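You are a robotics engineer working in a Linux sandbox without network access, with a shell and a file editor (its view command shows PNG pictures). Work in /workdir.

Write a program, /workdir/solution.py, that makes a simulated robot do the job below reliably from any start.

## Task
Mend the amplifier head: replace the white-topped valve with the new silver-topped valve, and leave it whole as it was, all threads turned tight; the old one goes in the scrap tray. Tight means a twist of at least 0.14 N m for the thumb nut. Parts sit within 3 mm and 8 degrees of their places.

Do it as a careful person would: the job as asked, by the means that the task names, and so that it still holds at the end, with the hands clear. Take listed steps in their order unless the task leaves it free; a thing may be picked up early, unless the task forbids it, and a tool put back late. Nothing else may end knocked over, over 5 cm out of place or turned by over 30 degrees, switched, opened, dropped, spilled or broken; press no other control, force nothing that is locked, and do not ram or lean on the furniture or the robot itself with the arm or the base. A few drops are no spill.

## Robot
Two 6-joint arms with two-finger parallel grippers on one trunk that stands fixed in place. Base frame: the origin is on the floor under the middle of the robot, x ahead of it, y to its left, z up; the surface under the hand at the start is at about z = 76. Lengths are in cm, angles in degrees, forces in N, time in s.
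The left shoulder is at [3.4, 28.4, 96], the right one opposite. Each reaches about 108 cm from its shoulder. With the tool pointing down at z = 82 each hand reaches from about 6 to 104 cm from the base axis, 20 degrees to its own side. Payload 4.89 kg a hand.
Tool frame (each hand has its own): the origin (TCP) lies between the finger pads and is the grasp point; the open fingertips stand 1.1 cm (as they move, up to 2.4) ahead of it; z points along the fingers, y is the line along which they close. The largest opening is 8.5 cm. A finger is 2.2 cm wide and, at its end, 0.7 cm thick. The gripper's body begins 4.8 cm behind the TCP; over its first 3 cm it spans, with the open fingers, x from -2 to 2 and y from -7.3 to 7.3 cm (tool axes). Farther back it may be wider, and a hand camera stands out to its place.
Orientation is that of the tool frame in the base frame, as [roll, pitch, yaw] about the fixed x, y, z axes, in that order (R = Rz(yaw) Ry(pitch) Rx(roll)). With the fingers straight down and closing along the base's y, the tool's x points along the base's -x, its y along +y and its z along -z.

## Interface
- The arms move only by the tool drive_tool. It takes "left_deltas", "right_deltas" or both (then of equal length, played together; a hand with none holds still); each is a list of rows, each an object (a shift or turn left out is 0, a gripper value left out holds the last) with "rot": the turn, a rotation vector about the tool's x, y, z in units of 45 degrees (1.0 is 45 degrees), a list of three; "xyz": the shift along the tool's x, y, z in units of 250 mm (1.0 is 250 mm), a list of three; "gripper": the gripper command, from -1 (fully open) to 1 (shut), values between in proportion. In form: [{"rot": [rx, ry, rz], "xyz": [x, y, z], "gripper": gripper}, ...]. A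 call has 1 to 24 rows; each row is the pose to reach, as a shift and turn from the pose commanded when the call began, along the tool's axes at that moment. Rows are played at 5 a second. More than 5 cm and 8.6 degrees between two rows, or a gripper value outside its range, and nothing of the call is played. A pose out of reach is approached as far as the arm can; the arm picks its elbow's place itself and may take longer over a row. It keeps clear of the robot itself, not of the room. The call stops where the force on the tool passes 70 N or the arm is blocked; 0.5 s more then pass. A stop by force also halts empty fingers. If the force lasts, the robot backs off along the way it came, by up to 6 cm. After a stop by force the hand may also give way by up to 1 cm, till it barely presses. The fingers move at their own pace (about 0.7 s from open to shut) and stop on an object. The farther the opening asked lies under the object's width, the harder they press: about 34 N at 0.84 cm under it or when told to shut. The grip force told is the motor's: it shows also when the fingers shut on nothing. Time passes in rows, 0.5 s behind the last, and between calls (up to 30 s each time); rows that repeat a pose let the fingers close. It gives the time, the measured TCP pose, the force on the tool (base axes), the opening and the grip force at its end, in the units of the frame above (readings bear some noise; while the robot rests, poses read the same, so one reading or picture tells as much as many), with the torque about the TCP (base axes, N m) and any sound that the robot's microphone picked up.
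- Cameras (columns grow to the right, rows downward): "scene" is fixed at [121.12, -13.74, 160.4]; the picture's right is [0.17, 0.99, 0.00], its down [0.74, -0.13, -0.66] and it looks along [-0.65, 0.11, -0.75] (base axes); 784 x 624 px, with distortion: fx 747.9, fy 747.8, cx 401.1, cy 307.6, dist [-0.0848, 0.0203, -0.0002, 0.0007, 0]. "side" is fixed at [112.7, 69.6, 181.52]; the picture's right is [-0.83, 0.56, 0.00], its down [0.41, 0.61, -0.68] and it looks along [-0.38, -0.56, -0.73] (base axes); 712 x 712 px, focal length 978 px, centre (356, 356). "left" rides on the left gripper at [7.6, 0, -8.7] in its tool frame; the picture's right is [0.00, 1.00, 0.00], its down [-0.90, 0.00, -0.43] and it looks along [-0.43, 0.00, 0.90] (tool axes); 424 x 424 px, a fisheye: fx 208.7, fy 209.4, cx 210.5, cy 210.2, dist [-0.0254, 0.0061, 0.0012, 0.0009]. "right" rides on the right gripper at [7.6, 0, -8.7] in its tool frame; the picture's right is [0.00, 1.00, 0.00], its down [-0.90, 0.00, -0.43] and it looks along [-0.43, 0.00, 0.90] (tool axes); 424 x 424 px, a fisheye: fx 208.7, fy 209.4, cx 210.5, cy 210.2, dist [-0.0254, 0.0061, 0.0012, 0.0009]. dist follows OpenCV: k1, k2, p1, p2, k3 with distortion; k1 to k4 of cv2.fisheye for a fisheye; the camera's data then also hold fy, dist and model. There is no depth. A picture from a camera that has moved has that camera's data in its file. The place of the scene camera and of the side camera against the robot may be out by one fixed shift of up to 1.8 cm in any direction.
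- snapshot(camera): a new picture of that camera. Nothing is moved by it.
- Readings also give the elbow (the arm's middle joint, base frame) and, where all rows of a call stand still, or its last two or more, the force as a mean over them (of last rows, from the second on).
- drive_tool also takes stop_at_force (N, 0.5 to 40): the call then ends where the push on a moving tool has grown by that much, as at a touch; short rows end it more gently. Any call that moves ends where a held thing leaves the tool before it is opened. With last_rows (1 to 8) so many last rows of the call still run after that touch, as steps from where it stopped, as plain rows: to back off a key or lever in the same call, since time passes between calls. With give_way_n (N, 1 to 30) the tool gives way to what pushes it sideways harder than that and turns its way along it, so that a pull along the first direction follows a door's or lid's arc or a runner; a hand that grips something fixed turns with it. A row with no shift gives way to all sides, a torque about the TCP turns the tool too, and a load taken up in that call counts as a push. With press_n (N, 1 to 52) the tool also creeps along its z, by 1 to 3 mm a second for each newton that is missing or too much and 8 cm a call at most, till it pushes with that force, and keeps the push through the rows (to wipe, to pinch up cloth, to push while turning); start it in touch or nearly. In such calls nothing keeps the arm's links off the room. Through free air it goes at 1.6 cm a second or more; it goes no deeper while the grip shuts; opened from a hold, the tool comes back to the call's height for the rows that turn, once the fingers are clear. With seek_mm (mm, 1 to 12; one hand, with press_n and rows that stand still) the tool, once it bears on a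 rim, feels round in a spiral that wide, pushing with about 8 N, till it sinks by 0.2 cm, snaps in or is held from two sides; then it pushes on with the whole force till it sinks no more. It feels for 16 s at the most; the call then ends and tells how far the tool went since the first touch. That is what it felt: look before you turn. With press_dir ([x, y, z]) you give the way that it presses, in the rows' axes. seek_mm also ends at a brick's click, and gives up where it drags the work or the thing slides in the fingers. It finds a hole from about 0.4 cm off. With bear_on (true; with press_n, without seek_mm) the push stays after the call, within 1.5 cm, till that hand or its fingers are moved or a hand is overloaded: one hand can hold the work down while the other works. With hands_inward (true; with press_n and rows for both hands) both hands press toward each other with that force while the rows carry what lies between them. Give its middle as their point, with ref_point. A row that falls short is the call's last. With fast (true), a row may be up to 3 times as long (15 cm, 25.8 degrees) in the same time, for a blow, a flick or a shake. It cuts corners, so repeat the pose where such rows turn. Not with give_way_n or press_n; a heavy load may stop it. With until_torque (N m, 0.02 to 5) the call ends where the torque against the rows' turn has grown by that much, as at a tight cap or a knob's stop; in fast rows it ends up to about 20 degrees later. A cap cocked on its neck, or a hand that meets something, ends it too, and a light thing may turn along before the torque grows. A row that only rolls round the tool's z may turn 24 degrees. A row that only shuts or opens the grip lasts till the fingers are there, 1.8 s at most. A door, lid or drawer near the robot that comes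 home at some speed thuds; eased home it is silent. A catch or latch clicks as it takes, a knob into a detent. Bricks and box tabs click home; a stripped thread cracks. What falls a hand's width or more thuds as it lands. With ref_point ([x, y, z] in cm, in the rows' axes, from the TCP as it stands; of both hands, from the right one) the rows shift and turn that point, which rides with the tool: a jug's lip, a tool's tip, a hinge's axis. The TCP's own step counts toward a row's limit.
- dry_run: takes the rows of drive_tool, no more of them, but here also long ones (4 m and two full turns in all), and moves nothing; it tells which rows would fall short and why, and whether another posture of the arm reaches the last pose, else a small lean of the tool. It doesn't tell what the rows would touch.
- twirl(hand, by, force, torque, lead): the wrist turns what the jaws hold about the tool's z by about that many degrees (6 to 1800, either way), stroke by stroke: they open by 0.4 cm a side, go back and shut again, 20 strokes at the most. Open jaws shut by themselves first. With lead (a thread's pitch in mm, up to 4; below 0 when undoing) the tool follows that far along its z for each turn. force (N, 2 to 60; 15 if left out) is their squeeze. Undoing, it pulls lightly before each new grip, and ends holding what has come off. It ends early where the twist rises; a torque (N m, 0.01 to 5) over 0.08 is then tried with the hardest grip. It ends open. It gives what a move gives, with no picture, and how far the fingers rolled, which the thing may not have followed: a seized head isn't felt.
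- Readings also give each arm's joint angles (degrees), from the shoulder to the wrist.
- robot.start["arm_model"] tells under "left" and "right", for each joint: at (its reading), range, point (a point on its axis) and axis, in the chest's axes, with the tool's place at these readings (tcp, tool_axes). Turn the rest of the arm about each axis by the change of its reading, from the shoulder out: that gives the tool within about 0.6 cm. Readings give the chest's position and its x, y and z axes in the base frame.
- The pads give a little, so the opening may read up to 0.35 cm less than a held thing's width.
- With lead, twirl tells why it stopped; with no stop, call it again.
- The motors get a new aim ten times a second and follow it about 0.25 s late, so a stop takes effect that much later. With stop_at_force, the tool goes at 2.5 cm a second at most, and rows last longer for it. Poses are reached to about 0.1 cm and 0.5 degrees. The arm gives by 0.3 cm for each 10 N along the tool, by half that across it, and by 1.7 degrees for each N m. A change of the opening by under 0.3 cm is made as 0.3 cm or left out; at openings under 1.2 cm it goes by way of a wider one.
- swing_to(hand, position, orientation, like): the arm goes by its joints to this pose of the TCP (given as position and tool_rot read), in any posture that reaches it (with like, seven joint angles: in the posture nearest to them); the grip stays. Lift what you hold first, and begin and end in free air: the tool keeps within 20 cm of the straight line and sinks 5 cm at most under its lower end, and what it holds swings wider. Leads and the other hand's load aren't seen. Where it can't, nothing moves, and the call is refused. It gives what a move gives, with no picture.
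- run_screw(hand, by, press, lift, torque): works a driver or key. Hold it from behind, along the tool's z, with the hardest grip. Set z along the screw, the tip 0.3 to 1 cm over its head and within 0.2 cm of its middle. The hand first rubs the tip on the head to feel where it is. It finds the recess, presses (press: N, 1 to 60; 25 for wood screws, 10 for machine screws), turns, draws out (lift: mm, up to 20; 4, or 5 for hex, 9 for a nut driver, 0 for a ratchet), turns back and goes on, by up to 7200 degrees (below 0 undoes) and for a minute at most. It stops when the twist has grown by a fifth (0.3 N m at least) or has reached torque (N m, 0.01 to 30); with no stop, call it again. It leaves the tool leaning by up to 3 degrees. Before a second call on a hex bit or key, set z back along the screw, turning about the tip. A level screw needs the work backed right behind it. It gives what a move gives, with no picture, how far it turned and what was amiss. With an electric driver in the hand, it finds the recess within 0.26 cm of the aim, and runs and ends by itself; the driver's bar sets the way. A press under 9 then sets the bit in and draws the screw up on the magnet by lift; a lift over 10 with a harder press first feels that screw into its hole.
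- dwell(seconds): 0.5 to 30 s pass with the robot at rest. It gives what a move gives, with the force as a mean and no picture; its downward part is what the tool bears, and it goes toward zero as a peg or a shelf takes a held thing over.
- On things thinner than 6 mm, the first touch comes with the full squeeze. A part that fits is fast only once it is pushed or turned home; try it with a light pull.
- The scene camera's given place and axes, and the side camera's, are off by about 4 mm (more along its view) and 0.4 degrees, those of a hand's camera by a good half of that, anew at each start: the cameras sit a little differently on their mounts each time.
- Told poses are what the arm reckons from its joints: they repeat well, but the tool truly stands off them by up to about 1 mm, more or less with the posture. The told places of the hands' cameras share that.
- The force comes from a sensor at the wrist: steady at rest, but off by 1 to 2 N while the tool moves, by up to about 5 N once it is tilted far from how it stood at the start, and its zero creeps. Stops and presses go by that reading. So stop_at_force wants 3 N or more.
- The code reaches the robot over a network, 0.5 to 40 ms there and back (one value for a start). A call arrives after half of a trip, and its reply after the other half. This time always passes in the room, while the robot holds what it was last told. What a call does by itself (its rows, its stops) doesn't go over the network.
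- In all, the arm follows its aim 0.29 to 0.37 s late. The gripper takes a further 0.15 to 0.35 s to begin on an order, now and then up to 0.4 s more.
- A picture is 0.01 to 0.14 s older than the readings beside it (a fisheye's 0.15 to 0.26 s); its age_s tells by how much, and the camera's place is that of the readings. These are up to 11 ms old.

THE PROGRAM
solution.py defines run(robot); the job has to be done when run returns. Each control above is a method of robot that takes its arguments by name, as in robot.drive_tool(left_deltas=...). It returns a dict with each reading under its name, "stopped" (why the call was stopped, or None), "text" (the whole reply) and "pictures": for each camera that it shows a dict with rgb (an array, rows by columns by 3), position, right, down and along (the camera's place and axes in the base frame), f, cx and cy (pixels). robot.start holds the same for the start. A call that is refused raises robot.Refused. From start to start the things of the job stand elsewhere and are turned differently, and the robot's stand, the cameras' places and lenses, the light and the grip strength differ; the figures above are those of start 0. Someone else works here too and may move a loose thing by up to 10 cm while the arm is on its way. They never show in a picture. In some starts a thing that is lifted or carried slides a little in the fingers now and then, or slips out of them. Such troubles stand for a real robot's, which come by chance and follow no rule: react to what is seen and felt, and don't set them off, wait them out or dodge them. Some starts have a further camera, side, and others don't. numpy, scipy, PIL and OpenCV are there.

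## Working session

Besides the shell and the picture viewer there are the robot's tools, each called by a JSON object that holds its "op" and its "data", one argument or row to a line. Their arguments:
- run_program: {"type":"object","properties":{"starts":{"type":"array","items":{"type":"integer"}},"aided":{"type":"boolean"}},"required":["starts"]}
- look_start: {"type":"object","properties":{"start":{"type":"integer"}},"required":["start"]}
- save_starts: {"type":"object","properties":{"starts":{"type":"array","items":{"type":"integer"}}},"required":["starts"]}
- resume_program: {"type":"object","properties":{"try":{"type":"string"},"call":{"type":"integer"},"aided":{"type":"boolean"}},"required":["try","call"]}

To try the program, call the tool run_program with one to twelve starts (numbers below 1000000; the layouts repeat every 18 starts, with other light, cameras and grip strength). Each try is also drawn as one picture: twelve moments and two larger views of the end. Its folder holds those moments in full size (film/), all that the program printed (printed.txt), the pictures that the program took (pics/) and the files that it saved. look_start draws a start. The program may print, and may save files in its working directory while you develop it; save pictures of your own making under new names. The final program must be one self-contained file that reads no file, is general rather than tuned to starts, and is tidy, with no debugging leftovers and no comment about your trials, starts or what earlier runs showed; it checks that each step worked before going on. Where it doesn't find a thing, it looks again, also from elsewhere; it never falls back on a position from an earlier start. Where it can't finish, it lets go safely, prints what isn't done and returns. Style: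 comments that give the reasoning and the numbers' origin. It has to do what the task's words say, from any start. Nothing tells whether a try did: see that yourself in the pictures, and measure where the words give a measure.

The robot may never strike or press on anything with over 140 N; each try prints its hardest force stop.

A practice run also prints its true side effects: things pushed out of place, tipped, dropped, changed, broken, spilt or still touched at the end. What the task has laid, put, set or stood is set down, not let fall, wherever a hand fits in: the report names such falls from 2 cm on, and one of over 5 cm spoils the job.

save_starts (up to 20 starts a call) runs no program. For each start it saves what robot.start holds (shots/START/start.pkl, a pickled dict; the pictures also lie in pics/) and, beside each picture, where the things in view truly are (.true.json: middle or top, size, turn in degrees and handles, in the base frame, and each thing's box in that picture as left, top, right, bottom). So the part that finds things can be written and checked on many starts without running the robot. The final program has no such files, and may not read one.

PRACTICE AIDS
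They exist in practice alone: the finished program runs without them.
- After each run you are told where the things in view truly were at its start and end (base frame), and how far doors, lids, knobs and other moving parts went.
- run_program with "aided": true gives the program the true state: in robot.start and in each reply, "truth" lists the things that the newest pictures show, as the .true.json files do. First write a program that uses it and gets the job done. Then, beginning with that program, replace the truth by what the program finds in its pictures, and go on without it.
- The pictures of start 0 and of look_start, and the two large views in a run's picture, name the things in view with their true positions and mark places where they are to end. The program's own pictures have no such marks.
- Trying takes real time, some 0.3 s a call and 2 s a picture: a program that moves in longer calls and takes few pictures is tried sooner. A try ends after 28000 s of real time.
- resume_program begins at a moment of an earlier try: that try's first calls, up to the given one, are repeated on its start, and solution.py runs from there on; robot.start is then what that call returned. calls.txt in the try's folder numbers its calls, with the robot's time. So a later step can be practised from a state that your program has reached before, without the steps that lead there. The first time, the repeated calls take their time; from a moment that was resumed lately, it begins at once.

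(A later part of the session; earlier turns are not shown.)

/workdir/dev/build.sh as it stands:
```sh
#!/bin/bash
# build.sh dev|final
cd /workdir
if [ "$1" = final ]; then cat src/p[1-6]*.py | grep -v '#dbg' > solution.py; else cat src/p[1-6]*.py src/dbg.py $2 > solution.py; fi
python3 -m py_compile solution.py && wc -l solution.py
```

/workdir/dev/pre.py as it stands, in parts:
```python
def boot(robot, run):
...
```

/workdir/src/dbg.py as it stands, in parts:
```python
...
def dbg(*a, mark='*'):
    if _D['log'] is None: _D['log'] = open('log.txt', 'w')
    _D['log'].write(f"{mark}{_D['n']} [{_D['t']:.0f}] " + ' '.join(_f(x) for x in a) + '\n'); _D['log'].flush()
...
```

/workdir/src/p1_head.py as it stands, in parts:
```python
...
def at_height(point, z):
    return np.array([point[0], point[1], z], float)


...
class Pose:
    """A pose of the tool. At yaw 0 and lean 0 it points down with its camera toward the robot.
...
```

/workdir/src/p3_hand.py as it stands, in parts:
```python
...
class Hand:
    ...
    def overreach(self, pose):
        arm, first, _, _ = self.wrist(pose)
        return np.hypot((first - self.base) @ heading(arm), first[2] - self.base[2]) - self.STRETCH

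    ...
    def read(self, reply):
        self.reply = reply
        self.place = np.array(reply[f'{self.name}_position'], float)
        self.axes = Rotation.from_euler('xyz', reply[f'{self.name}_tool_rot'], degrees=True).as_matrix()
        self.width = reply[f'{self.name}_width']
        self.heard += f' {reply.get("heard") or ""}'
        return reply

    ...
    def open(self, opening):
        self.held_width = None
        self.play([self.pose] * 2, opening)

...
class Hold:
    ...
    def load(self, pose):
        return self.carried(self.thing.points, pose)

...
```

{"op": "run_program", "data": {
  "starts": [0,1,3,4,6,8,10,11,12,14],
  "aided": true
}}

```text
start 0: the program ran to its end; ended at 1097 s after 463 calls; force stops 0; side effects: none; picture: runs/027_start0/film.png
truly, at the start (base frame, cm): valve cage middle [73.5, 0.0, 85.0], turned -90.0 degrees; silver-topped valve middle [73.5, 2.2, 84.2], turned -90.0 degrees; silver-topped valve middle [75.7, 27.7, 77.5], turned -65.0 degrees; thumb nut middle [73.5, 5.4, 89.5], turned -90.0 degrees; thumb nut middle [73.5, -5.4, 89.5], turned -90.0 degrees; white-topped valve middle [73.5, -2.2, 84.2], turned -90.0 degrees; scrap top [73.6, -27.0, 76.4], turned -98.0 degrees; scrap tray middle [73.6, -27.0, 77.4], turned -98.0 degrees; valve holder middle [74.7, 22.4, 77.0], turned -80.0 degrees; amp head middle [72.8, 0.0, 83.1], turned -90.0 degrees; cross screwdriver middle [90.0, -26.0, 77.5], turned -82.0 degrees
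truly, at the end (base frame, cm): valve cage middle [73.5, 0.0, 85.0], turned -90.0 degrees; silver-topped valve middle [73.5, 2.2, 84.2], turned -90.0 degrees; silver-topped valve middle [73.5, -2.2, 84.2], turned -35.0 degrees; thumb nut middle [73.5, 5.4, 89.5], turned -121.0 degrees; thumb nut middle [73.5, -5.4, 89.5], turned -119.0 degrees; white-topped valve middle [72.6, -27.4, 77.9], turned -175.0 degrees; scrap top [73.6, -27.0, 76.4], turned -98.0 degrees
Done: the new valve is home, the old one is in the tray, and both nuts are tight.

start 1: the program ran to its end; ended at 851 s after 368 calls; force stops 0; side effects: none; picture: runs/027_start1/film.png
truly, at the start (base frame, cm): valve cage middle [83.5, 5.0, 85.0], turned -90.0 degrees; silver-topped valve middle [83.5, 7.2, 84.2], turned -90.0 degrees; silver-topped valve middle [70.3, 24.6, 77.6], turned -163.0 degrees; thumb nut middle [83.5, 10.4, 89.5], turned -90.0 degrees; thumb nut middle [83.5, -0.4, 89.5], turned -90.0 degrees; white-topped valve middle [83.5, 2.8, 84.2], turned -90.0 degrees; scrap top [83.7, -19.8, 76.4], turned -55.0 degrees
truly, at the end (base frame, cm): valve cage middle [83.4, 5.0, 85.0], turned -90.0 degrees; silver-topped valve middle [83.5, 7.2, 84.2], turned -90.0 degrees; silver-topped valve middle [83.5, 2.8, 84.2], turned -34.0 degrees; thumb nut middle [83.5, 10.4, 89.5], turned -137.0 degrees; thumb nut middle [84.8, -5.1, 85.7], turned -68.0 degrees; white-topped valve middle [84.4, -20.1, 78.0], turned 8.0 degrees; scrap top [83.7, -19.8, 76.4], turned -55.0 degrees
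Stopped because the right nut lies where the fingers do not fit. Not done: tighten the right nut.

start 3: the program ran to its end; ended at 955 s after 419 calls; force stops 0; side effects: none; picture: runs/027_start3/film.png
truly, at the start (base frame, cm): valve cage middle [68.5, -5.0, 85.0], turned -90.0 degrees; silver-topped valve middle [68.5, -2.8, 84.2], turned -90.0 degrees; silver-topped valve middle [69.5, 27.1, 77.6], turned 137.0 degrees; thumb nut middle [68.5, 0.4, 89.5], turned -90.0 degrees; thumb nut middle [68.5, -10.4, 89.5], turned -90.0 degrees; white-topped valve middle [68.5, -7.2, 84.2], turned -90.0 degrees; scrap top [71.0, -32.5, 76.4], turned -73.0 degrees; scrap tray middle [71.0, -32.5, 77.4], turned -73.0 degrees; valve holder middle [69.0, 18.5, 77.0], turned -90.0 degrees; cross screwdriver middle [85.0, -31.0, 77.5], turned -82.0 degrees; amp head middle [67.8, -5.0, 83.1], turned -90.0 degrees; flat screwdriver middle [90.5, -31.0, 77.5], turned -86.0 degrees
truly, at the end (base frame, cm): valve cage middle [68.4, -5.1, 85.0], turned -90.0 degrees; silver-topped valve middle [68.5, -2.8, 84.2], turned -90.0 degrees; silver-topped valve middle [68.5, -7.2, 84.2], turned -4.0 degrees; thumb nut middle [68.5, 0.4, 89.5], turned -138.0 degrees; thumb nut middle [68.5, -10.4, 89.5], turned -124.0 degrees; white-topped valve middle [71.5, -33.0, 78.0], turned -3.0 degrees; scrap top [71.0, -32.5, 76.4], turned -73.0 degrees; scrap tray middle [71.0, -32.5, 77.4], turned -73.0 degrees
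truly, parts that move: polisher switch turns from -24 (shut) to 24 (open) degrees: -24 at the start, -24 to -24 on the way, -24 at the end
Done: the new valve is home, the old one is in the tray, and both nuts are tight.

start 4: the program ran to its end; ended at 532 s after 247 calls; force stops 0; side effects: va valve1 broken; picture: runs/027_start4/film.png
truly, at the start (base frame, cm): valve cage middle [53.5, 0.0, 85.0], turned -90.0 degrees; silver-topped valve middle [53.5, 2.2, 84.2], turned -90.0 degrees; silver-topped valve middle [58.0, 30.4, 77.6], turned -127.0 degrees; thumb nut middle [53.5, 5.4, 89.5], turned -90.0 degrees; thumb nut middle [53.5, -5.4, 89.5], turned -90.0 degrees; white-topped valve middle [53.5, -2.2, 84.2], turned -90.0 degrees; scrap top [48.2, -28.1, 76.4], turned -63.0 degrees; valve holder middle [54.0, 23.5, 77.0], turned -90.0 degrees; amp head middle [52.8, 0.0, 83.1], turned -90.0 degrees; scrap tray middle [48.2, -28.1, 77.4], turned -63.0 degrees; cross screwdriver middle [70.0, -26.0, 77.5], turned -82.0 degrees; buffing cloth middle [75.3, 37.8, 76.3], its own corners [[64.6, 47.5, 76.3], [65.4, 27.8, 76.3], [85.3, 28.5, 76.3], [84.5, 48.2, 76.3]], 100% lying open
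truly, at the end (base frame, cm): valve cage middle [68.0, 7.5, 80.0], turned -120.0 degrees; silver-topped valve middle [53.5, 2.2, 84.2], turned -90.0 degrees; silver-topped valve middle [788.6, -90.0, -5997.3], turned -25.0 degrees; thumb nut middle [54.9, 10.1, 86.7], turned -23.0 degrees; thumb nut middle [54.8, -10.2, 85.7], turned -158.0 degrees; white-topped valve middle [48.3, -27.8, 78.0], turned 72.0 degrees; scrap top [48.2, -28.1, 76.4], turned -63.0 degrees; scrap tray middle [48.2, -28.1, 77.4], turned -63.0 degrees; valve holder middle [54.0, 23.5, 77.0], turned -90.0 degrees; guitar pick middle [68.1, 60.8, 76.1], turned 60.0 degrees; buffing cloth middle [75.3, 37.8, 76.3], its own corners [[64.6, 47.5, 76.3], [65.4, 27.8, 76.3], [85.3, 28.5, 76.3], [84.5, 48.2, 76.3]], 100% lying open; cross screwdriver middle [70.0, -26.0, 77.5], turned -82.0 degrees
Stopped because the right hand does not reach far enough. Not done: push the new valve home; put the cage on; tighten the left nut; tighten the right nut.

start 6: the program ran to its end; ended at 1045 s after 446 calls; force stops 0; side effects: none; picture: runs/027_start6/film.png
truly, at the start (base frame, cm): valve cage middle [63.5, 0.0, 85.0], turned -90.0 degrees; silver-topped valve middle [63.5, 2.2, 84.2], turned -90.0 degrees; silver-topped valve middle [70.0, 29.0, 77.6], turned -145.0 degrees; thumb nut middle [63.5, 5.4, 89.5], turned -90.0 degrees; thumb nut middle [63.5, -5.4, 89.5], turned -90.0 degrees; white-topped valve middle [63.5, -2.2, 84.2], turned -90.0 degrees; scrap top [55.8, -26.4, 76.4], turned -74.0 degrees; valve holder middle [64.0, 23.5, 77.0], turned -90.0 degrees; scrap tray middle [55.8, -26.4, 77.4], turned -74.0 degrees; amp head middle [62.8, 0.0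, 83.1], turned -90.0 degrees; cross screwdriver middle [80.0, -26.0, 77.5], turned -82.0 degrees; flat screwdriver middle [85.5, -26.0, 77.5], turned -86.0 degrees
truly, at the end (base frame, cm): valve cage middle [63.6, 0.0, 85.0], turned -90.0 degrees; silver-topped valve middle [63.5, 2.2, 84.2], turned -90.0 degrees; silver-topped valve middle [63.5, -2.2, 84.2], turned 174.0 degrees; thumb nut middle [63.5, 5.4, 89.5], turned -1.0 degrees; thumb nut middle [63.5, -5.4, 89.5], turned -51.0 degrees; white-topped valve middle [55.0, -26.2, 77.9], turned -171.0 degrees; scrap top [55.8, -26.4, 76.4], turned -74.0 degrees; scrap tray middle [55.8, -26.4, 77.4], turned -74.0 degrees; valve holder middle [64.0, 23.5, 77.0], turned -90.0 degrees
Done: the new valve is home, the old one is in the tray, and both nuts are tight.

start 8: the program ran to its end; ended at 1107 s after 473 calls; force stops 0; side effects: none; picture: runs/027_start8/film.png
truly, at the start (base frame, cm): valve cage middle [78.5, -5.0, 85.0], turned -90.0 degrees; silver-topped valve middle [78.5, -2.8, 84.2], turned -90.0 degrees; silver-topped valve middle [70.6, 14.4, 77.6], turned 157.0 degrees; thumb nut middle [78.5, 0.4, 89.5], turned -90.0 degrees; thumb nut middle [78.5, -10.4, 89.5], turned -90.0 degrees; white-topped valve middle [78.5, -7.2, 84.2], turned -90.0 degrees; scrap top [77.0, -31.3, 76.4], turned -71.0 degrees
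truly, at the end (base frame, cm): valve cage middle [78.5, -5.1, 85.0], turned -90.0 degrees; silver-topped valve middle [78.5, -2.8, 84.2], turned -90.0 degrees; silver-topped valve middle [78.5, -7.2, 84.2], turned -171.0 degrees; thumb nut middle [78.5, 0.4, 89.5], turned -49.0 degrees; thumb nut middle [78.5, -10.4, 89.5], turned 159.0 degrees; white-topped valve middle [77.6, -31.8, 78.0], turned -9.0 degrees; scrap top [77.0, -31.3, 76.4], turned -71.0 degrees
Done: the new valve is home, the old one is in the tray, and both nuts are tight.

start 10: the program ran to its end; ended at 1064 s after 443 calls; force stops 0; side effects: none; picture: runs/027_start10/film.png
truly, at the start (base frame, cm): valve cage middle [78.5, 5.0, 85.0], turned -90.0 degrees; silver-topped valve middle [78.5, 7.2, 84.2], turned -90.0 degrees; silver-topped valve middle [80.9, 25.4, 77.5], turned -171.0 degrees; thumb nut middle [78.5, 10.4, 89.5], turned -90.0 degrees; thumb nut middle [78.5, -0.4, 89.5], turned -90.0 degrees; white-topped valve middle [78.5, 2.8, 84.2], turned -90.0 degrees; scrap top [75.5, -22.1, 76.4], turned -87.0 degrees; scrap tray middle [75.5, -22.1, 77.4], turned -87.0 degrees; amp head middle [77.8, 5.0, 83.1], turned -90.0 degrees
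truly, at the end (base frame, cm): valve cage middle [78.5, 4.9, 85.0], turned -90.0 degrees; silver-topped valve middle [78.5, 7.2, 84.2], turned -90.0 degrees; silver-topped valve middle [78.5, 2.8, 84.2], turned -46.0 degrees; thumb nut middle [78.5, 10.4, 89.5], turned -62.0 degrees; thumb nut middle [78.5, -0.4, 89.5], turned -122.0 degrees; white-topped valve middle [74.8, -22.6, 77.9], turned -174.0 degrees; scrap top [75.5, -22.1, 76.4], turned -87.0 degrees
truly, parts that move: amp volume knob turns from 0 (shut) to 300 (open) degrees: 0 at the start, 0 to 0 on the way, 0 at the end
Done: the new valve is home, the old one is in the tray, and both nuts are tight.

start 11: the program ran to its end; ended at 713 s after 314 calls; force stops 0; side effects: none; picture: runs/027_start11/film.png
truly, at the start (base frame, cm): valve cage middle [83.5, -5.0, 85.0], turned -90.0 degrees; silver-topped valve middle [83.5, -2.8, 84.2], turned -90.0 degrees; silver-topped valve middle [75.3, 17.6, 77.5], turned -165.0 degrees; thumb nut middle [83.5, 0.4, 89.5], turned -90.0 degrees; thumb nut middle [83.5, -10.4, 89.5], turned -90.0 degrees; white-topped valve middle [83.5, -7.2, 84.2], turned -90.0 degrees; scrap top [88.7, -31.6, 76.4], turned -81.0 degrees; amp head middle [82.8, -5.0, 83.1], turned -90.0 degrees
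truly, at the end (base frame, cm): valve cage middle [83.5, -4.9, 85.0], turned -91.0 degrees; silver-topped valve middle [83.5, -2.8, 84.2], turned -90.0 degrees; silver-topped valve middle [83.5, -7.2, 84.2], turned 169.0 degrees; thumb nut middle [84.8, 5.1, 86.7], turned -36.0 degrees; thumb nut middle [84.9, -15.3, 85.7], turned -158.0 degrees; white-topped valve middle [89.5, -32.9, 78.0], turned -6.0 degrees; scrap top [88.7, -31.6, 76.4], turned -81.0 degrees
truly, parts that move: amp gain knob turns from 0 (shut) to 300 (open) degrees: 90 at the start, 90 to 90 on the way, 90 at the end; polisher switch turns from -24 (shut) to 24 (open) degrees: -24 at the start, -24 to -24 on the way, -24 at the end
Stopped because the left nut lies where the fingers do not fit. Not done: tighten the left nut; tighten the right nut.

start 12: the program ran to its end; ended at 1113 s after 453 calls; force stops 0; side effects: none; picture: runs/027_start12/film.png
truly, at the start (base frame, cm): valve cage middle [68.5, 10.0, 85.0], turned -90.0 degrees; silver-topped valve middle [68.5, 12.2, 84.2], turned -90.0 degrees; silver-topped valve middle [70.5, 42.0, 77.6], turned 136.0 degrees; thumb nut middle [68.5, 15.4, 89.5], turned -90.0 degrees; thumb nut middle [68.5, 4.6, 89.5], turned -90.0 degrees; white-topped valve middle [68.5, 7.8, 84.2], turned -90.0 degrees; scrap top [62.7, -17.8, 76.4], turned -62.0 degrees; scrap tray middle [62.7, -17.8, 77.4], turned -62.0 degrees; amp head middle [67.8, 10.0, 83.1], turned -90.0 degrees; cross screwdriver middle [85.0, -16.0, 77.5], turned -82.0 degrees; valve holder middle [69.0, 33.5, 77.0], turned -90.0 degrees
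truly, at the end (base frame, cm): valve cage middle [68.5, 10.0, 85.0], turned -90.0 degrees; silver-topped valve middle [68.5, 12.2, 84.2], turned -90.0 degrees; silver-topped valve middle [68.5, 7.8, 84.2], turned -161.0 degrees; thumb nut middle [68.5, 15.4, 89.5], turned -94.0 degrees; thumb nut middle [68.5, 4.6, 89.5], turned -113.0 degrees; white-topped valve middle [62.3, -17.6, 78.0], turned -36.0 degrees; scrap top [62.7, -17.8, 76.4], turned -62.0 degrees; valve holder middle [69.0, 33.5, 77.0], turned -90.0 degrees
truly, parts that move: polisher switch turns from -24 (shut) to 24 (open) degrees: -24 at the start, -24 to -24 on the way, -24 at the end
Done: the new valve is home, the old one is in the tray, and both nuts are tight.

start 14: the program ran to its end; ended at 1094 s after 442 calls; force stops 0; side effects: none; picture: runs/027_start14/film.png
truly, at the start (base frame, cm): valve cage middle [83.5, 0.0, 85.0], turned -90.0 degrees; silver-topped valve middle [83.5, 2.2, 84.2], turned -90.0 degrees; silver-topped valve middle [85.0, 30.1, 77.6], turned 66.0 degrees; thumb nut middle [83.5, 5.4, 89.5], turned -90.0 degrees; thumb nut middle [83.5, -5.4, 89.5], turned -90.0 degrees; white-topped valve middle [83.5, -2.2, 84.2], turned -90.0 degrees; scrap top [79.6, -27.9, 76.4], turned -80.0 degrees
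truly, at the end (base frame, cm): valve cage middle [83.5, 0.0, 85.0], turned -89.0 degrees; silver-topped valve middle [83.5, 2.2, 84.2], turned -90.0 degrees; silver-topped valve middle [83.5, -2.2, 84.2], turned -3.0 degrees; thumb nut middle [83.5, 5.4, 89.5], turned -64.0 degrees; thumb nut middle [83.5, -5.4, 89.5], turned 161.0 degrees; white-topped valve middle [80.5, -28.0, 77.9], turned 10.0 degrees; scrap top [79.6, -27.9, 76.4], turned -80.0 degrees
Done: the new valve is home, the old one is in the tray, and both nuts are tight.
```

```bash
cd /workdir; dev/lg 027_start4 | sed -n '/push the new/,$p'; tail -30 runs/027_start4/log.txt | cut -c1-200; for s in 1 11; do echo == $s; dev/lg 027_start$s | grep -i "nut" | grep -v truth; done
```

```text
*229 [498] STEP push the new valve home
*233 [507] take new valve [58.05 30.71 76.  ] 171.85 -> [57.67 30.43 76.  ] 171.41 0.71 right 171.85 45.00
*233 [507]   truth new valve [57.67 30.43 76.  ] 171.41 (([58.  30.4 77.6] -127.00 92))
+238 [515]    held grasp silver-t [0.3  0.06 0.  ] w=2.85 yaw -119 tilt 92 hand 171 45
*238 [515] carry new valve right [54.37 30.93 78.69] -> [57.91 36.49 83.34] 111.85 -45.00 lowest max 80.31 35
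*241 [520]  ('push the new valve home', lambda: self.valve_in('new valve')),
!245 [530] r 24x [ 47.68 -39.15 108.86] 13 3 err [ 0.   -0.05  0.04] o=8.5 w=8.53 gf=0.1 f=[0.0, 0.5, -1.0] m=0.02  heard=crash, thud 
*247 [532] END real 566.38
  File "solution.py", line 1407, in valve_in
    self.bring(name, lambda hold: self.in_place_of(hold, self.socket_of(name, hold.hand)), self.push_home)
    ~~~~~~~~~~^^^^^^^^^^^^^^^^^^^^^^^^^^^^^^^^^^^^^^^^^^^^^^^^^^^^^^^^^^^^^^^^^^^^^^^^^^^^^^^^^^^^^^^^^^^^
  File "solution.py", line 1135, in bring
    self.rearrange(name, goal, leans)
    ~~~~~~~~~~~~~~^^^^^^^^^^^^^^^^^^^
  File "solution.py", line 1157, in rearrange
    return self.shift(self.take(move[0]), move[1])
           ~~~~~~~~~~^^^^^^^^^^^^^^^^^^^^^^^^^^^^^
  File "solution.py", line 1106, in shift
    self.carry(hold, pose)
    ~~~~~~~~~~^^^^^^^^^^^^
  File "solution.py", line 1089, in carry
    hand.glide(way[1:])
    ~~~~~~~~~~^^^^^^^^^
  File "solution.py", line 674, in glide
    stopped = self.follow(poses, opening)
  File "solution.py", line 667, in follow
    stopped = self.play(poses[k:k + 24], opening, **options)
  File "solution.py", line 656, in play
    raise Trouble(f'the {self.name} hand does not reach far enough')
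<run_path>.Trouble: the right hand does not reach far enough

 242 [522] r 4x [43.77 31.03 82.36] 171 45 err [ 0.03 -0.01 -0.02] o=None w=2.85 gf=35.6 f=[0.1, -0.1, -2.7] m=0.04   
 243 [522] r 11x [43.77 31.03 77.  ] 171 45 err [ 0.03 -0.01  5.35] o=None w=2.85 gf=36.0 f=[0.3, 0.2, -2.4] m=0.01 stop_at_force=4.00 right hand out of reach, approached as far as the arm can=row 1 (
 244 [524] r 4x [43.8  31.02 95.2 ] 171 45 err [-0.01 -0.03  0.04] o=None w=2.8 gf=35.3 f=[-0.1, 0.1, -2.9] m=0.01   
!245 [530] r 24x [ 47.68 -39.15 108.86] 13 3 err [ 0.   -0.05  0.04] o=8.5 w=8.53 gf=0.1 f=[0.0, 0.5, -1.0] m=0.02  heard=crash, thud 
 246 [531] r 3x [ 48. -45. 110.] 0 0 err [ 0.02 -0.04  0.01] o=8.5 w=8.53 gf=0.1 f=[0.5, 0.8, -0.5] m=0.0   
 247 [532] l 2x [ 48.  45. 110.] 0 0 err [-0.04  0.01 -0.18] o=8.5 w=8.53 gf=0.1 f=[0.1, 0.1, -0.6] m=0.01   
*247 [532] END real 566.38
== 1
*64 [110] STEP undo the left nut
*68 [118] nut felt 92.53
*105 [218] carry left nut left [83.46 10.4  92.56] -> [84.85 15.13 88.7 ] 89.84 0.00 lowest max 91.20 8
*114 [229] STEP undo the right nut
*120 [244] nut felt 92.53
*157 [354] carry right nut right [83.6  -0.39 92.56] -> [84.79 -5.17 87.7 ] 89.84 0.00 lowest max 91.20 13
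*311 [636] STEP tighten the left nut
*316 [645] take left nut [84.85 15.13 86.15] -47.36 -> [84.92 15.01 86.15] -47.36 0.90 left -92.36 0
*321 [652] carry left nut left [84.92 15.01 88.7 ] -> [83.61 10.35 92.75] -90.00 0.00 lowest max 91.20 6
*326 [659] nut touch [-0.05  0.02 -0.16]
*327 [664] nut seek [-0.13  0.04 -0.66]
*364 [815] nut done True 0.00
*365 [815] STEP tighten the right nut
== 11
*64 [114] STEP undo the left nut
*68 [125] nut felt 92.49
*105 [242] carry left nut left [83.49  0.43 92.66] -> [84.8   5.15 88.7 ] 90.14 0.00 lowest max 91.20 7
*114 [255] STEP undo the right nut
*120 [270] nut felt 92.60
*157 [373] carry right nut right [ 83.36 -10.29  92.63] -> [ 84.84 -15.15  87.7 ] 90.14 0.00 lowest max 91.20 12
*311 [676] STEP tighten the left nut
```

View /workdir/runs/027_start4/film.png

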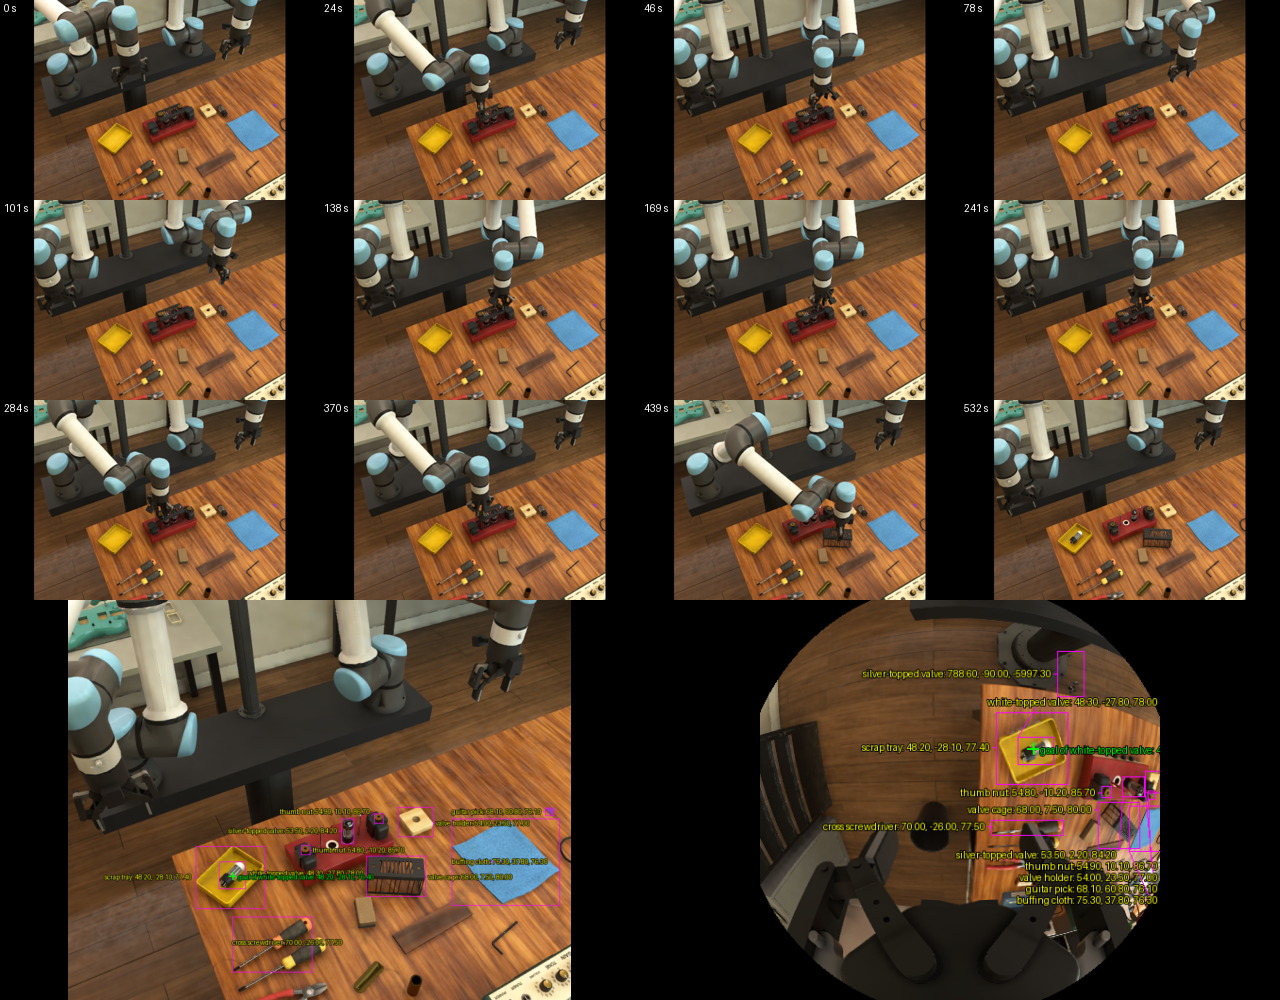

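```bash
cd /workdir; grep -n "^.23[0-9] \|^.24[0-3] " runs/027_start4/log.txt | cut -c1-700; dev/lg 027_start4 | grep "carry\|take"; python3 - <<'E'
import pickle
s=pickle.load(open('/workdir/shots/4/start.pkl','rb'))
print(s['arm_model']['right']); print(s['chest position'], s['right_joint angles'], s['right_elbow'], s['right_position'])
E
```

```text
270: 230 [504] r 24x [50.48 27.17 95.72] 159 42 err [-0.04 -0.14  0.36] o=8.5 w=8.53 gf=0.1 f=[0.0, 0.2, -2.4] m=0.03   
271: 231 [506] r 7x [50.54 31.79 82.93] 172 45 err [-0.08 -0.04  0.4 ] o=8.5 w=8.53 gf=0.0 f=[0.1, 0.2, -1.9] m=0.03   
272: 232 [507] r 2x [50.46 31.75 83.33] 172 45 err [ 0.02 -0.02 -0.02] o=None w=8.53 gf=0.0 f=[0.0, 0.3, -2.1] m=0.03   
273: 233 [507] snap right
274:*233 [507] take new valve [58.05 30.71 76.  ] 171.85 -> [57.67 30.43 76.  ] 171.41 0.71 right 171.85 45.00
275:*233 [507]   truth new valve [57.67 30.43 76.  ] 171.41 (([58.  30.4 77.6] -127.00 92))
276: 234 [509] r 1x [50.87 31.46 82.23] 171 45 err [0.09 0.04 0.  ] o=4.4 w=4.45 gf=0.1 f=[-0.1, 0.1, -1.9] m=0.03   
277: 235 [510] r 2x [50.87 31.46 82.23] 171 45 err [0.09 0.04 0.  ] o=4.4 w=4.45 gf=0.0 f=[-0.2, 0.3, -1.8] m=0.02   
278: 236 [513] r 13x [54.37 30.93 78.69] 171 45 err [-0.01  0.02  0.03] o=None w=4.45 gf=0.0 f=[-0.4, -0.2, -2.5] m=0.07 stop_at_force=6.00  
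279: 237 [515] r 2x [54.37 30.93 78.69] 171 45 err [-0.01  0.03  0.03] o=0.0 w=2.85 gf=35.5 f=[-0.3, -0.1, -2.1] m=0.06   
280: 238 [515] snap right
281:+238 [515]    held grasp silver-t [0.3  0.06 0.  ] w=2.85 yaw -119 tilt 92 hand 171 45
282:*238 [515] carry new valve right [54.37 30.93 78.69] -> [57.91 36.49 83.34] 111.85 -45.00 lowest max 80.31 35
283: 239 [517] r 4x [54.37 30.93 80.19] 171 45 err [-0.04 -0.01 -0.02] o=None w=2.85 gf=36.1 f=[-0.3, 0.0, -2.8] m=0.02   
284: 240 [518] r 2x [54.37 30.93 82.39] 171 45 err [-0.04  0.01 -0.02] o=None w=2.85 gf=35.5 f=[-0.4, 0.0, -3.1] m=0.02   
285: 241 [520] r 24x [45.33 36.19 87.3 ] 116 -39 err [-1.56 -5.16 -4.94] o=None w=2.85 gf=36.0 f=[0.1, 0.0, -2.5] m=0.03  right hand out of reach, approached as far as the arm can=row 8 (row 8: the arm would meet the other arm; short by 0.6 cm and 0.0 degrees) 
286:*241 [520]  ('push the new valve home', lambda: self.valve_in('new valve')),
311: 242 [522] r 4x [43.77 31.03 82.36] 171 45 err [ 0.03 -0.01 -0.02] o=None w=2.85 gf=35.6 f=[0.1, -0.1, -2.7] m=0.04   
312: 243 [522] r 11x [43.77 31.03 77.  ] 171 45 err [ 0.03 -0.01  5.35] o=None w=2.85 gf=36.0 f=[0.3, 0.2, -2.4] m=0.01 stop_at_force=4.00 right hand out of reach, approached as far as the arm can=row 1 (row 1: the arm would meet the other arm; short by 0.5 cm and 0.0 degrees) 
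*105 [242] carry left nut left [53.51  5.4  92.64] -> [54.86 10.13 88.7 ] 89.78 0.00 lowest max 91.20 7
*157 [371] carry right nut right [53.5  -5.42 92.66] -> [ 54.78 -10.17  87.7 ] 89.78 0.00 lowest max 91.20 14
*166 [385] STEP take the cage off
*185 [424] carry cage right [53.52 -0.02 88.5 ] -> [68.   7.5 83.5] 59.78 0.00 lowest max 91.20 13
*213 [469] carry old valve right [53.48 -3.01 87.27] -> [ 46.76 -25.58  79.28] 119.62 60.00 lowest max 83.20 34
*233 [507] take new valve [58.05 30.71 76.  ] 171.85 -> [57.67 30.43 76.  ] 171.41 0.71 right 171.85 45.00
*238 [515] carry new valve right [54.37 30.93 78.69] -> [57.91 36.49 83.34] 111.85 -45.00 lowest max 80.31 35
{'at': [13.08, 3.5, 0.0, 83.09, 86.54, 89.99, 13.08], 'range': [[-170.0, 170.0], [-95.0, 112.0], [0.0, 0.0], [2.0, 164.0], [-66.0, 273.0], [-170.0, 170.0], [-175.0, 175.0]], 'point': [[6.0, -42.0, 0.0], [2.88, -28.56, 0.0], [2.88, -28.56, 0.0], [8.37, -40.73, 42.42], [46.49, -31.88, 44.75], [43.61, -19.51, 44.75], [53.35, -17.24, 34.74]], 'axis': [[0.0, 0.0, 1.0], [-0.2263, 0.9741, 0.0], [0.0, 0.0, 0.0], [-0.2263, 0.9741, 0.0], [0.2263, -0.9741, 0.0], [-0.9741, -0.2263, 0.0009], [-0.0009, 0.0, -1.0]], 'slides': [False, False, False, False, False, False, False], 'tcp': [53.33, -17.24, 20.54], 'tool_axes': [[-1.0, 0.0001, 0.0009], [0.0001, 1.0, 0.0], [-0.0009, 0.0, -1.0]]}
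[0.02, 0.0, 96.01] [13.1, 3.5, 0.0, 83.1, 86.5, 90.0, 13.1] [8.41, -40.71, 138.4] [53.32, -17.25, 116.53]
```

```bash
cd /workdir; cat > dev/off.py <<'E'
import sys,pickle,os
os.chdir('/tmp')
src=''.join(open(f'/workdir/src/{f}').read() for f in sorted(os.listdir('/workdir/src')) if f.startswith('p'))+open('/workdir/src/dbg.py').read()+open('/workdir/dev/pre.py').read()
exec(src)
class Fake:
    Refused=RuntimeError
    def __init__(s,n): s.start=pickle.load(open(f'/workdir/shots/{n}/start.pkl','rb'))
    drive_tool=snapshot=twirl=dwell=dry_run=None
def offline(run): return boot(Fake(int(run.split('start')[1])%18),run)
E
cat > /tmp/a.py <<'E'
exec(open('/workdir/dev/off.py').read())
j=offline('027_start1'); h=j.right
for z in (88,92.75,94,96,98.75): print(z,[round(h.overreach(Pose(at_height(h.stud,z),y)),2) for y in (0,90)], round(h.overreach(Pose(np.array([84.8,-5.17,z]))),2))
E
python3 /tmp/a.py
cat > dev/x2.py <<'E'
def run(robot):
    for rows in ([{'xyz':[0,0,0.2]}], [{'xyz':[0,0,0.2]},{'xyz':[-3,0,0.2]},{'xyz':[0,0.3,0.2],'rot':[0,0,3.5]}], [{'xyz':[0.5,2.3,0.2]}]):
        t=time.time(); r=robot.dry_run(right_deltas=rows); print(time.time()-t, r)
E
dev/build.sh dev dev/x2.py
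```

```text
88 [-2.17, -2.17] -3.07
92.75 [-1.05, -1.05] -1.94
94 [-0.71, -0.71] -1.6
96 [-0.13, -0.13] -1.01
98.75 [0.73, 0.73] -0.14
1556 solution.py
```

{"op": "run_program", "data": {
  "starts": [4],
  "aided": true
}}

```text
start 4: the program ran to its end; ended at 0 s after 3 calls; force stops 0; side effects: none; picture: runs/028_start4/film.png
truly, at the start (base frame, cm): valve cage middle [53.5, 0.0, 85.0], turned -90.0 degrees; silver-topped valve middle [53.5, 2.2, 84.2], turned -90.0 degrees; silver-topped valve middle [58.0, 30.4, 77.6], turned -127.0 degrees; thumb nut middle [53.5, 5.4, 89.5], turned -90.0 degrees; thumb nut middle [53.5, -5.4, 89.5], turned -90.0 degrees; white-topped valve middle [53.5, -2.2, 84.2], turned -90.0 degrees; scrap top [48.2, -28.1, 76.4], turned -63.0 degrees; valve holder middle [54.0, 23.5, 77.0], turned -90.0 degrees; amp head middle [52.8, 0.0, 83.1], turned -90.0 degrees; scrap tray middle [48.2, -28.1, 77.4], turned -63.0 degrees; cross screwdriver middle [70.0, -26.0, 77.5], turned -82.0 degrees; buffing cloth middle [75.3, 37.8, 76.3], its own corners [[64.6, 47.5, 76.3], [65.4, 27.8, 76.3], [85.3, 28.5, 76.3], [84.5, 48.2, 76.3]], 100% lying open
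truly, at the end (base frame, cm): valve cage middle [53.5, 0.0, 85.0], turned -90.0 degrees; silver-topped valve middle [53.5, 2.2, 84.2], turned -90.0 degrees; silver-topped valve middle [58.0, 30.4, 77.6], turned -127.0 degrees; thumb nut middle [53.5, 5.4, 89.5], turned -90.0 degrees; thumb nut middle [53.5, -5.4, 89.5], turned -90.0 degrees; white-topped valve middle [53.5, -2.2, 84.2], turned -90.0 degrees; scrap top [48.2, -28.1, 76.4], turned -63.0 degrees; valve holder middle [54.0, 23.5, 77.0], turned -90.0 degrees; amp head middle [52.8, 0.0, 83.1], turned -90.0 degrees; scrap tray middle [48.2, -28.1, 77.4], turned -63.0 degrees; cross screwdriver middle [70.0, -26.0, 77.5], turned -82.0 degrees; buffing cloth middle [75.3, 37.8, 76.3], its own corners [[64.6, 47.5, 76.3], [65.4, 27.8, 76.3], [85.3, 28.5, 76.3], [84.5, 48.2, 76.3]], 100% lying open
47.5, 76.3], [65.4, 27.8, 76.3]], 'top_z': 76.5, 'own_corners': [[64.6, 47.5, 76.3], [65.4, 27.8, 76.3], [85.3, 28.5, 76.3], [84.5, 48.2, 76.3]], 'lies_open': 1.0}], 'pictures': {}}
0.20861339569091797 {'stopped': None, 'text': 'right hand would fall short: row 1 (row 1: the arm would meet the other arm; short by 19.5 cm and 0.0 degrees; no clear posture reaches the last pose from here; it does with the tool turned by [21.0, -21.0, 0.0] degrees about the base axes)', 'right hand would fall short': 'row 1 (row 1: the arm would meet the other arm; short by 19.5 cm and 0.0 degrees; no clear posture reaches the last pose from here; it does with the tool turned by [21.0, -21.0, 0.0] degrees about the base axes)', 'truth': [{'name': 'valve cage', 'centre': [53.5, 0.0, 85.0], 'size': [13.4, 5.6, 8.0], 'yaw': -90.0, 'tilt': 0, 'foot_top_z': [81.0, 89.0]}, {'name': 'silver-topped valve', 'centre': [53.5, 2.2, 84.2], 'size':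 [3.2, 3.2, 8.0], 'yaw': -90.0, 'tilt': 0, 'foot_top_z': [80.2, 88.2]}, {'name': 'silver-topped valve', 'centre': [58.0, 30.4, 77.6], 'size': [3.2, 3.2, 8.0], 'yaw': -127.0, 'tilt': 92, 'foot_top_z': [75.7, 79.4]}, {'name': 'thumb nut', 'centre': [53.5, 5.4, 89.5], 'size': [2.2, 2.2, 1.1], 'yaw': -90.0, 'tilt': 0, 'foot_top_z': [89.0, 90.1]}, {'name': 'thumb nut', 'centre': [53.5, -5.4, 89.5], 'size': [2.2, 2.2, 1.1], 'yaw': -90.0, 'tilt': 0, 'foot_top_z': [89.0, 90.1]}, {'name': 'white-topped valve', 'centre': [53.5, -2.2, 84.2], 'size': [3.2, 3.2, 8.0], 'yaw': -90.0, 'tilt': 0, 'foot_top_z': [80.2, 88.2]}, {'name': 'scrap', 'top': [48.2, -28.1, 76.4], 'size': [13.4, 10.4], 'yaw': -63.0}, {'name': 'valve holder', 'centre': [54.0, 23.5, 77.0], 'size': [7.0, 7.0, 2.0], 'yaw': -90.0, 'tilt': 0, 'foot_top_z': [76.0, 78.0]}, {'name': 'amp head', 'centre': [52.8, 0.0, 83.1], 'size': [26.0, 12.9, 14.2], 'yaw': -90.0, 'tilt': 0, 'foot_top_z': [76.0, 90.2]}, {'name': 'scrap tray', 'centre': [48.2, -28.1, 77.4], 'size': [14.0, 11.0, 2.8], 'yaw': -63.0, 'tilt': 0, 'foot_top_z': [76.0, 78.8]}, {'name': 'cross screwdriver', 'centre': [70.0, -26.0, 77.5], 'size': [20.4, 3.4, 3.1], 'yaw': -82.0, 'tilt': 0, 'foot_top_z': [76.0, 79.1], 'handles': [[69.2, -20.4, 77.5]]}, {'name': 'buffing cloth', 'centre': [75.3, 37.8, 76.3], 'corners': [[85.3, 28.5, 76.3], [84.5, 48.2, 76.3], [64.6, 47.5, 76.3], [65.4, 27.8, 76.3]], 'top_z': 76.5, 'own_corners': [[64.6, 47.5, 76.3], [65.4, 27.8, 76.3], [85.3, 28.5, 76.3], [84.5, 48.2, 76.3]], 'lies_open': 1.0}], 'pictures': {}}
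```

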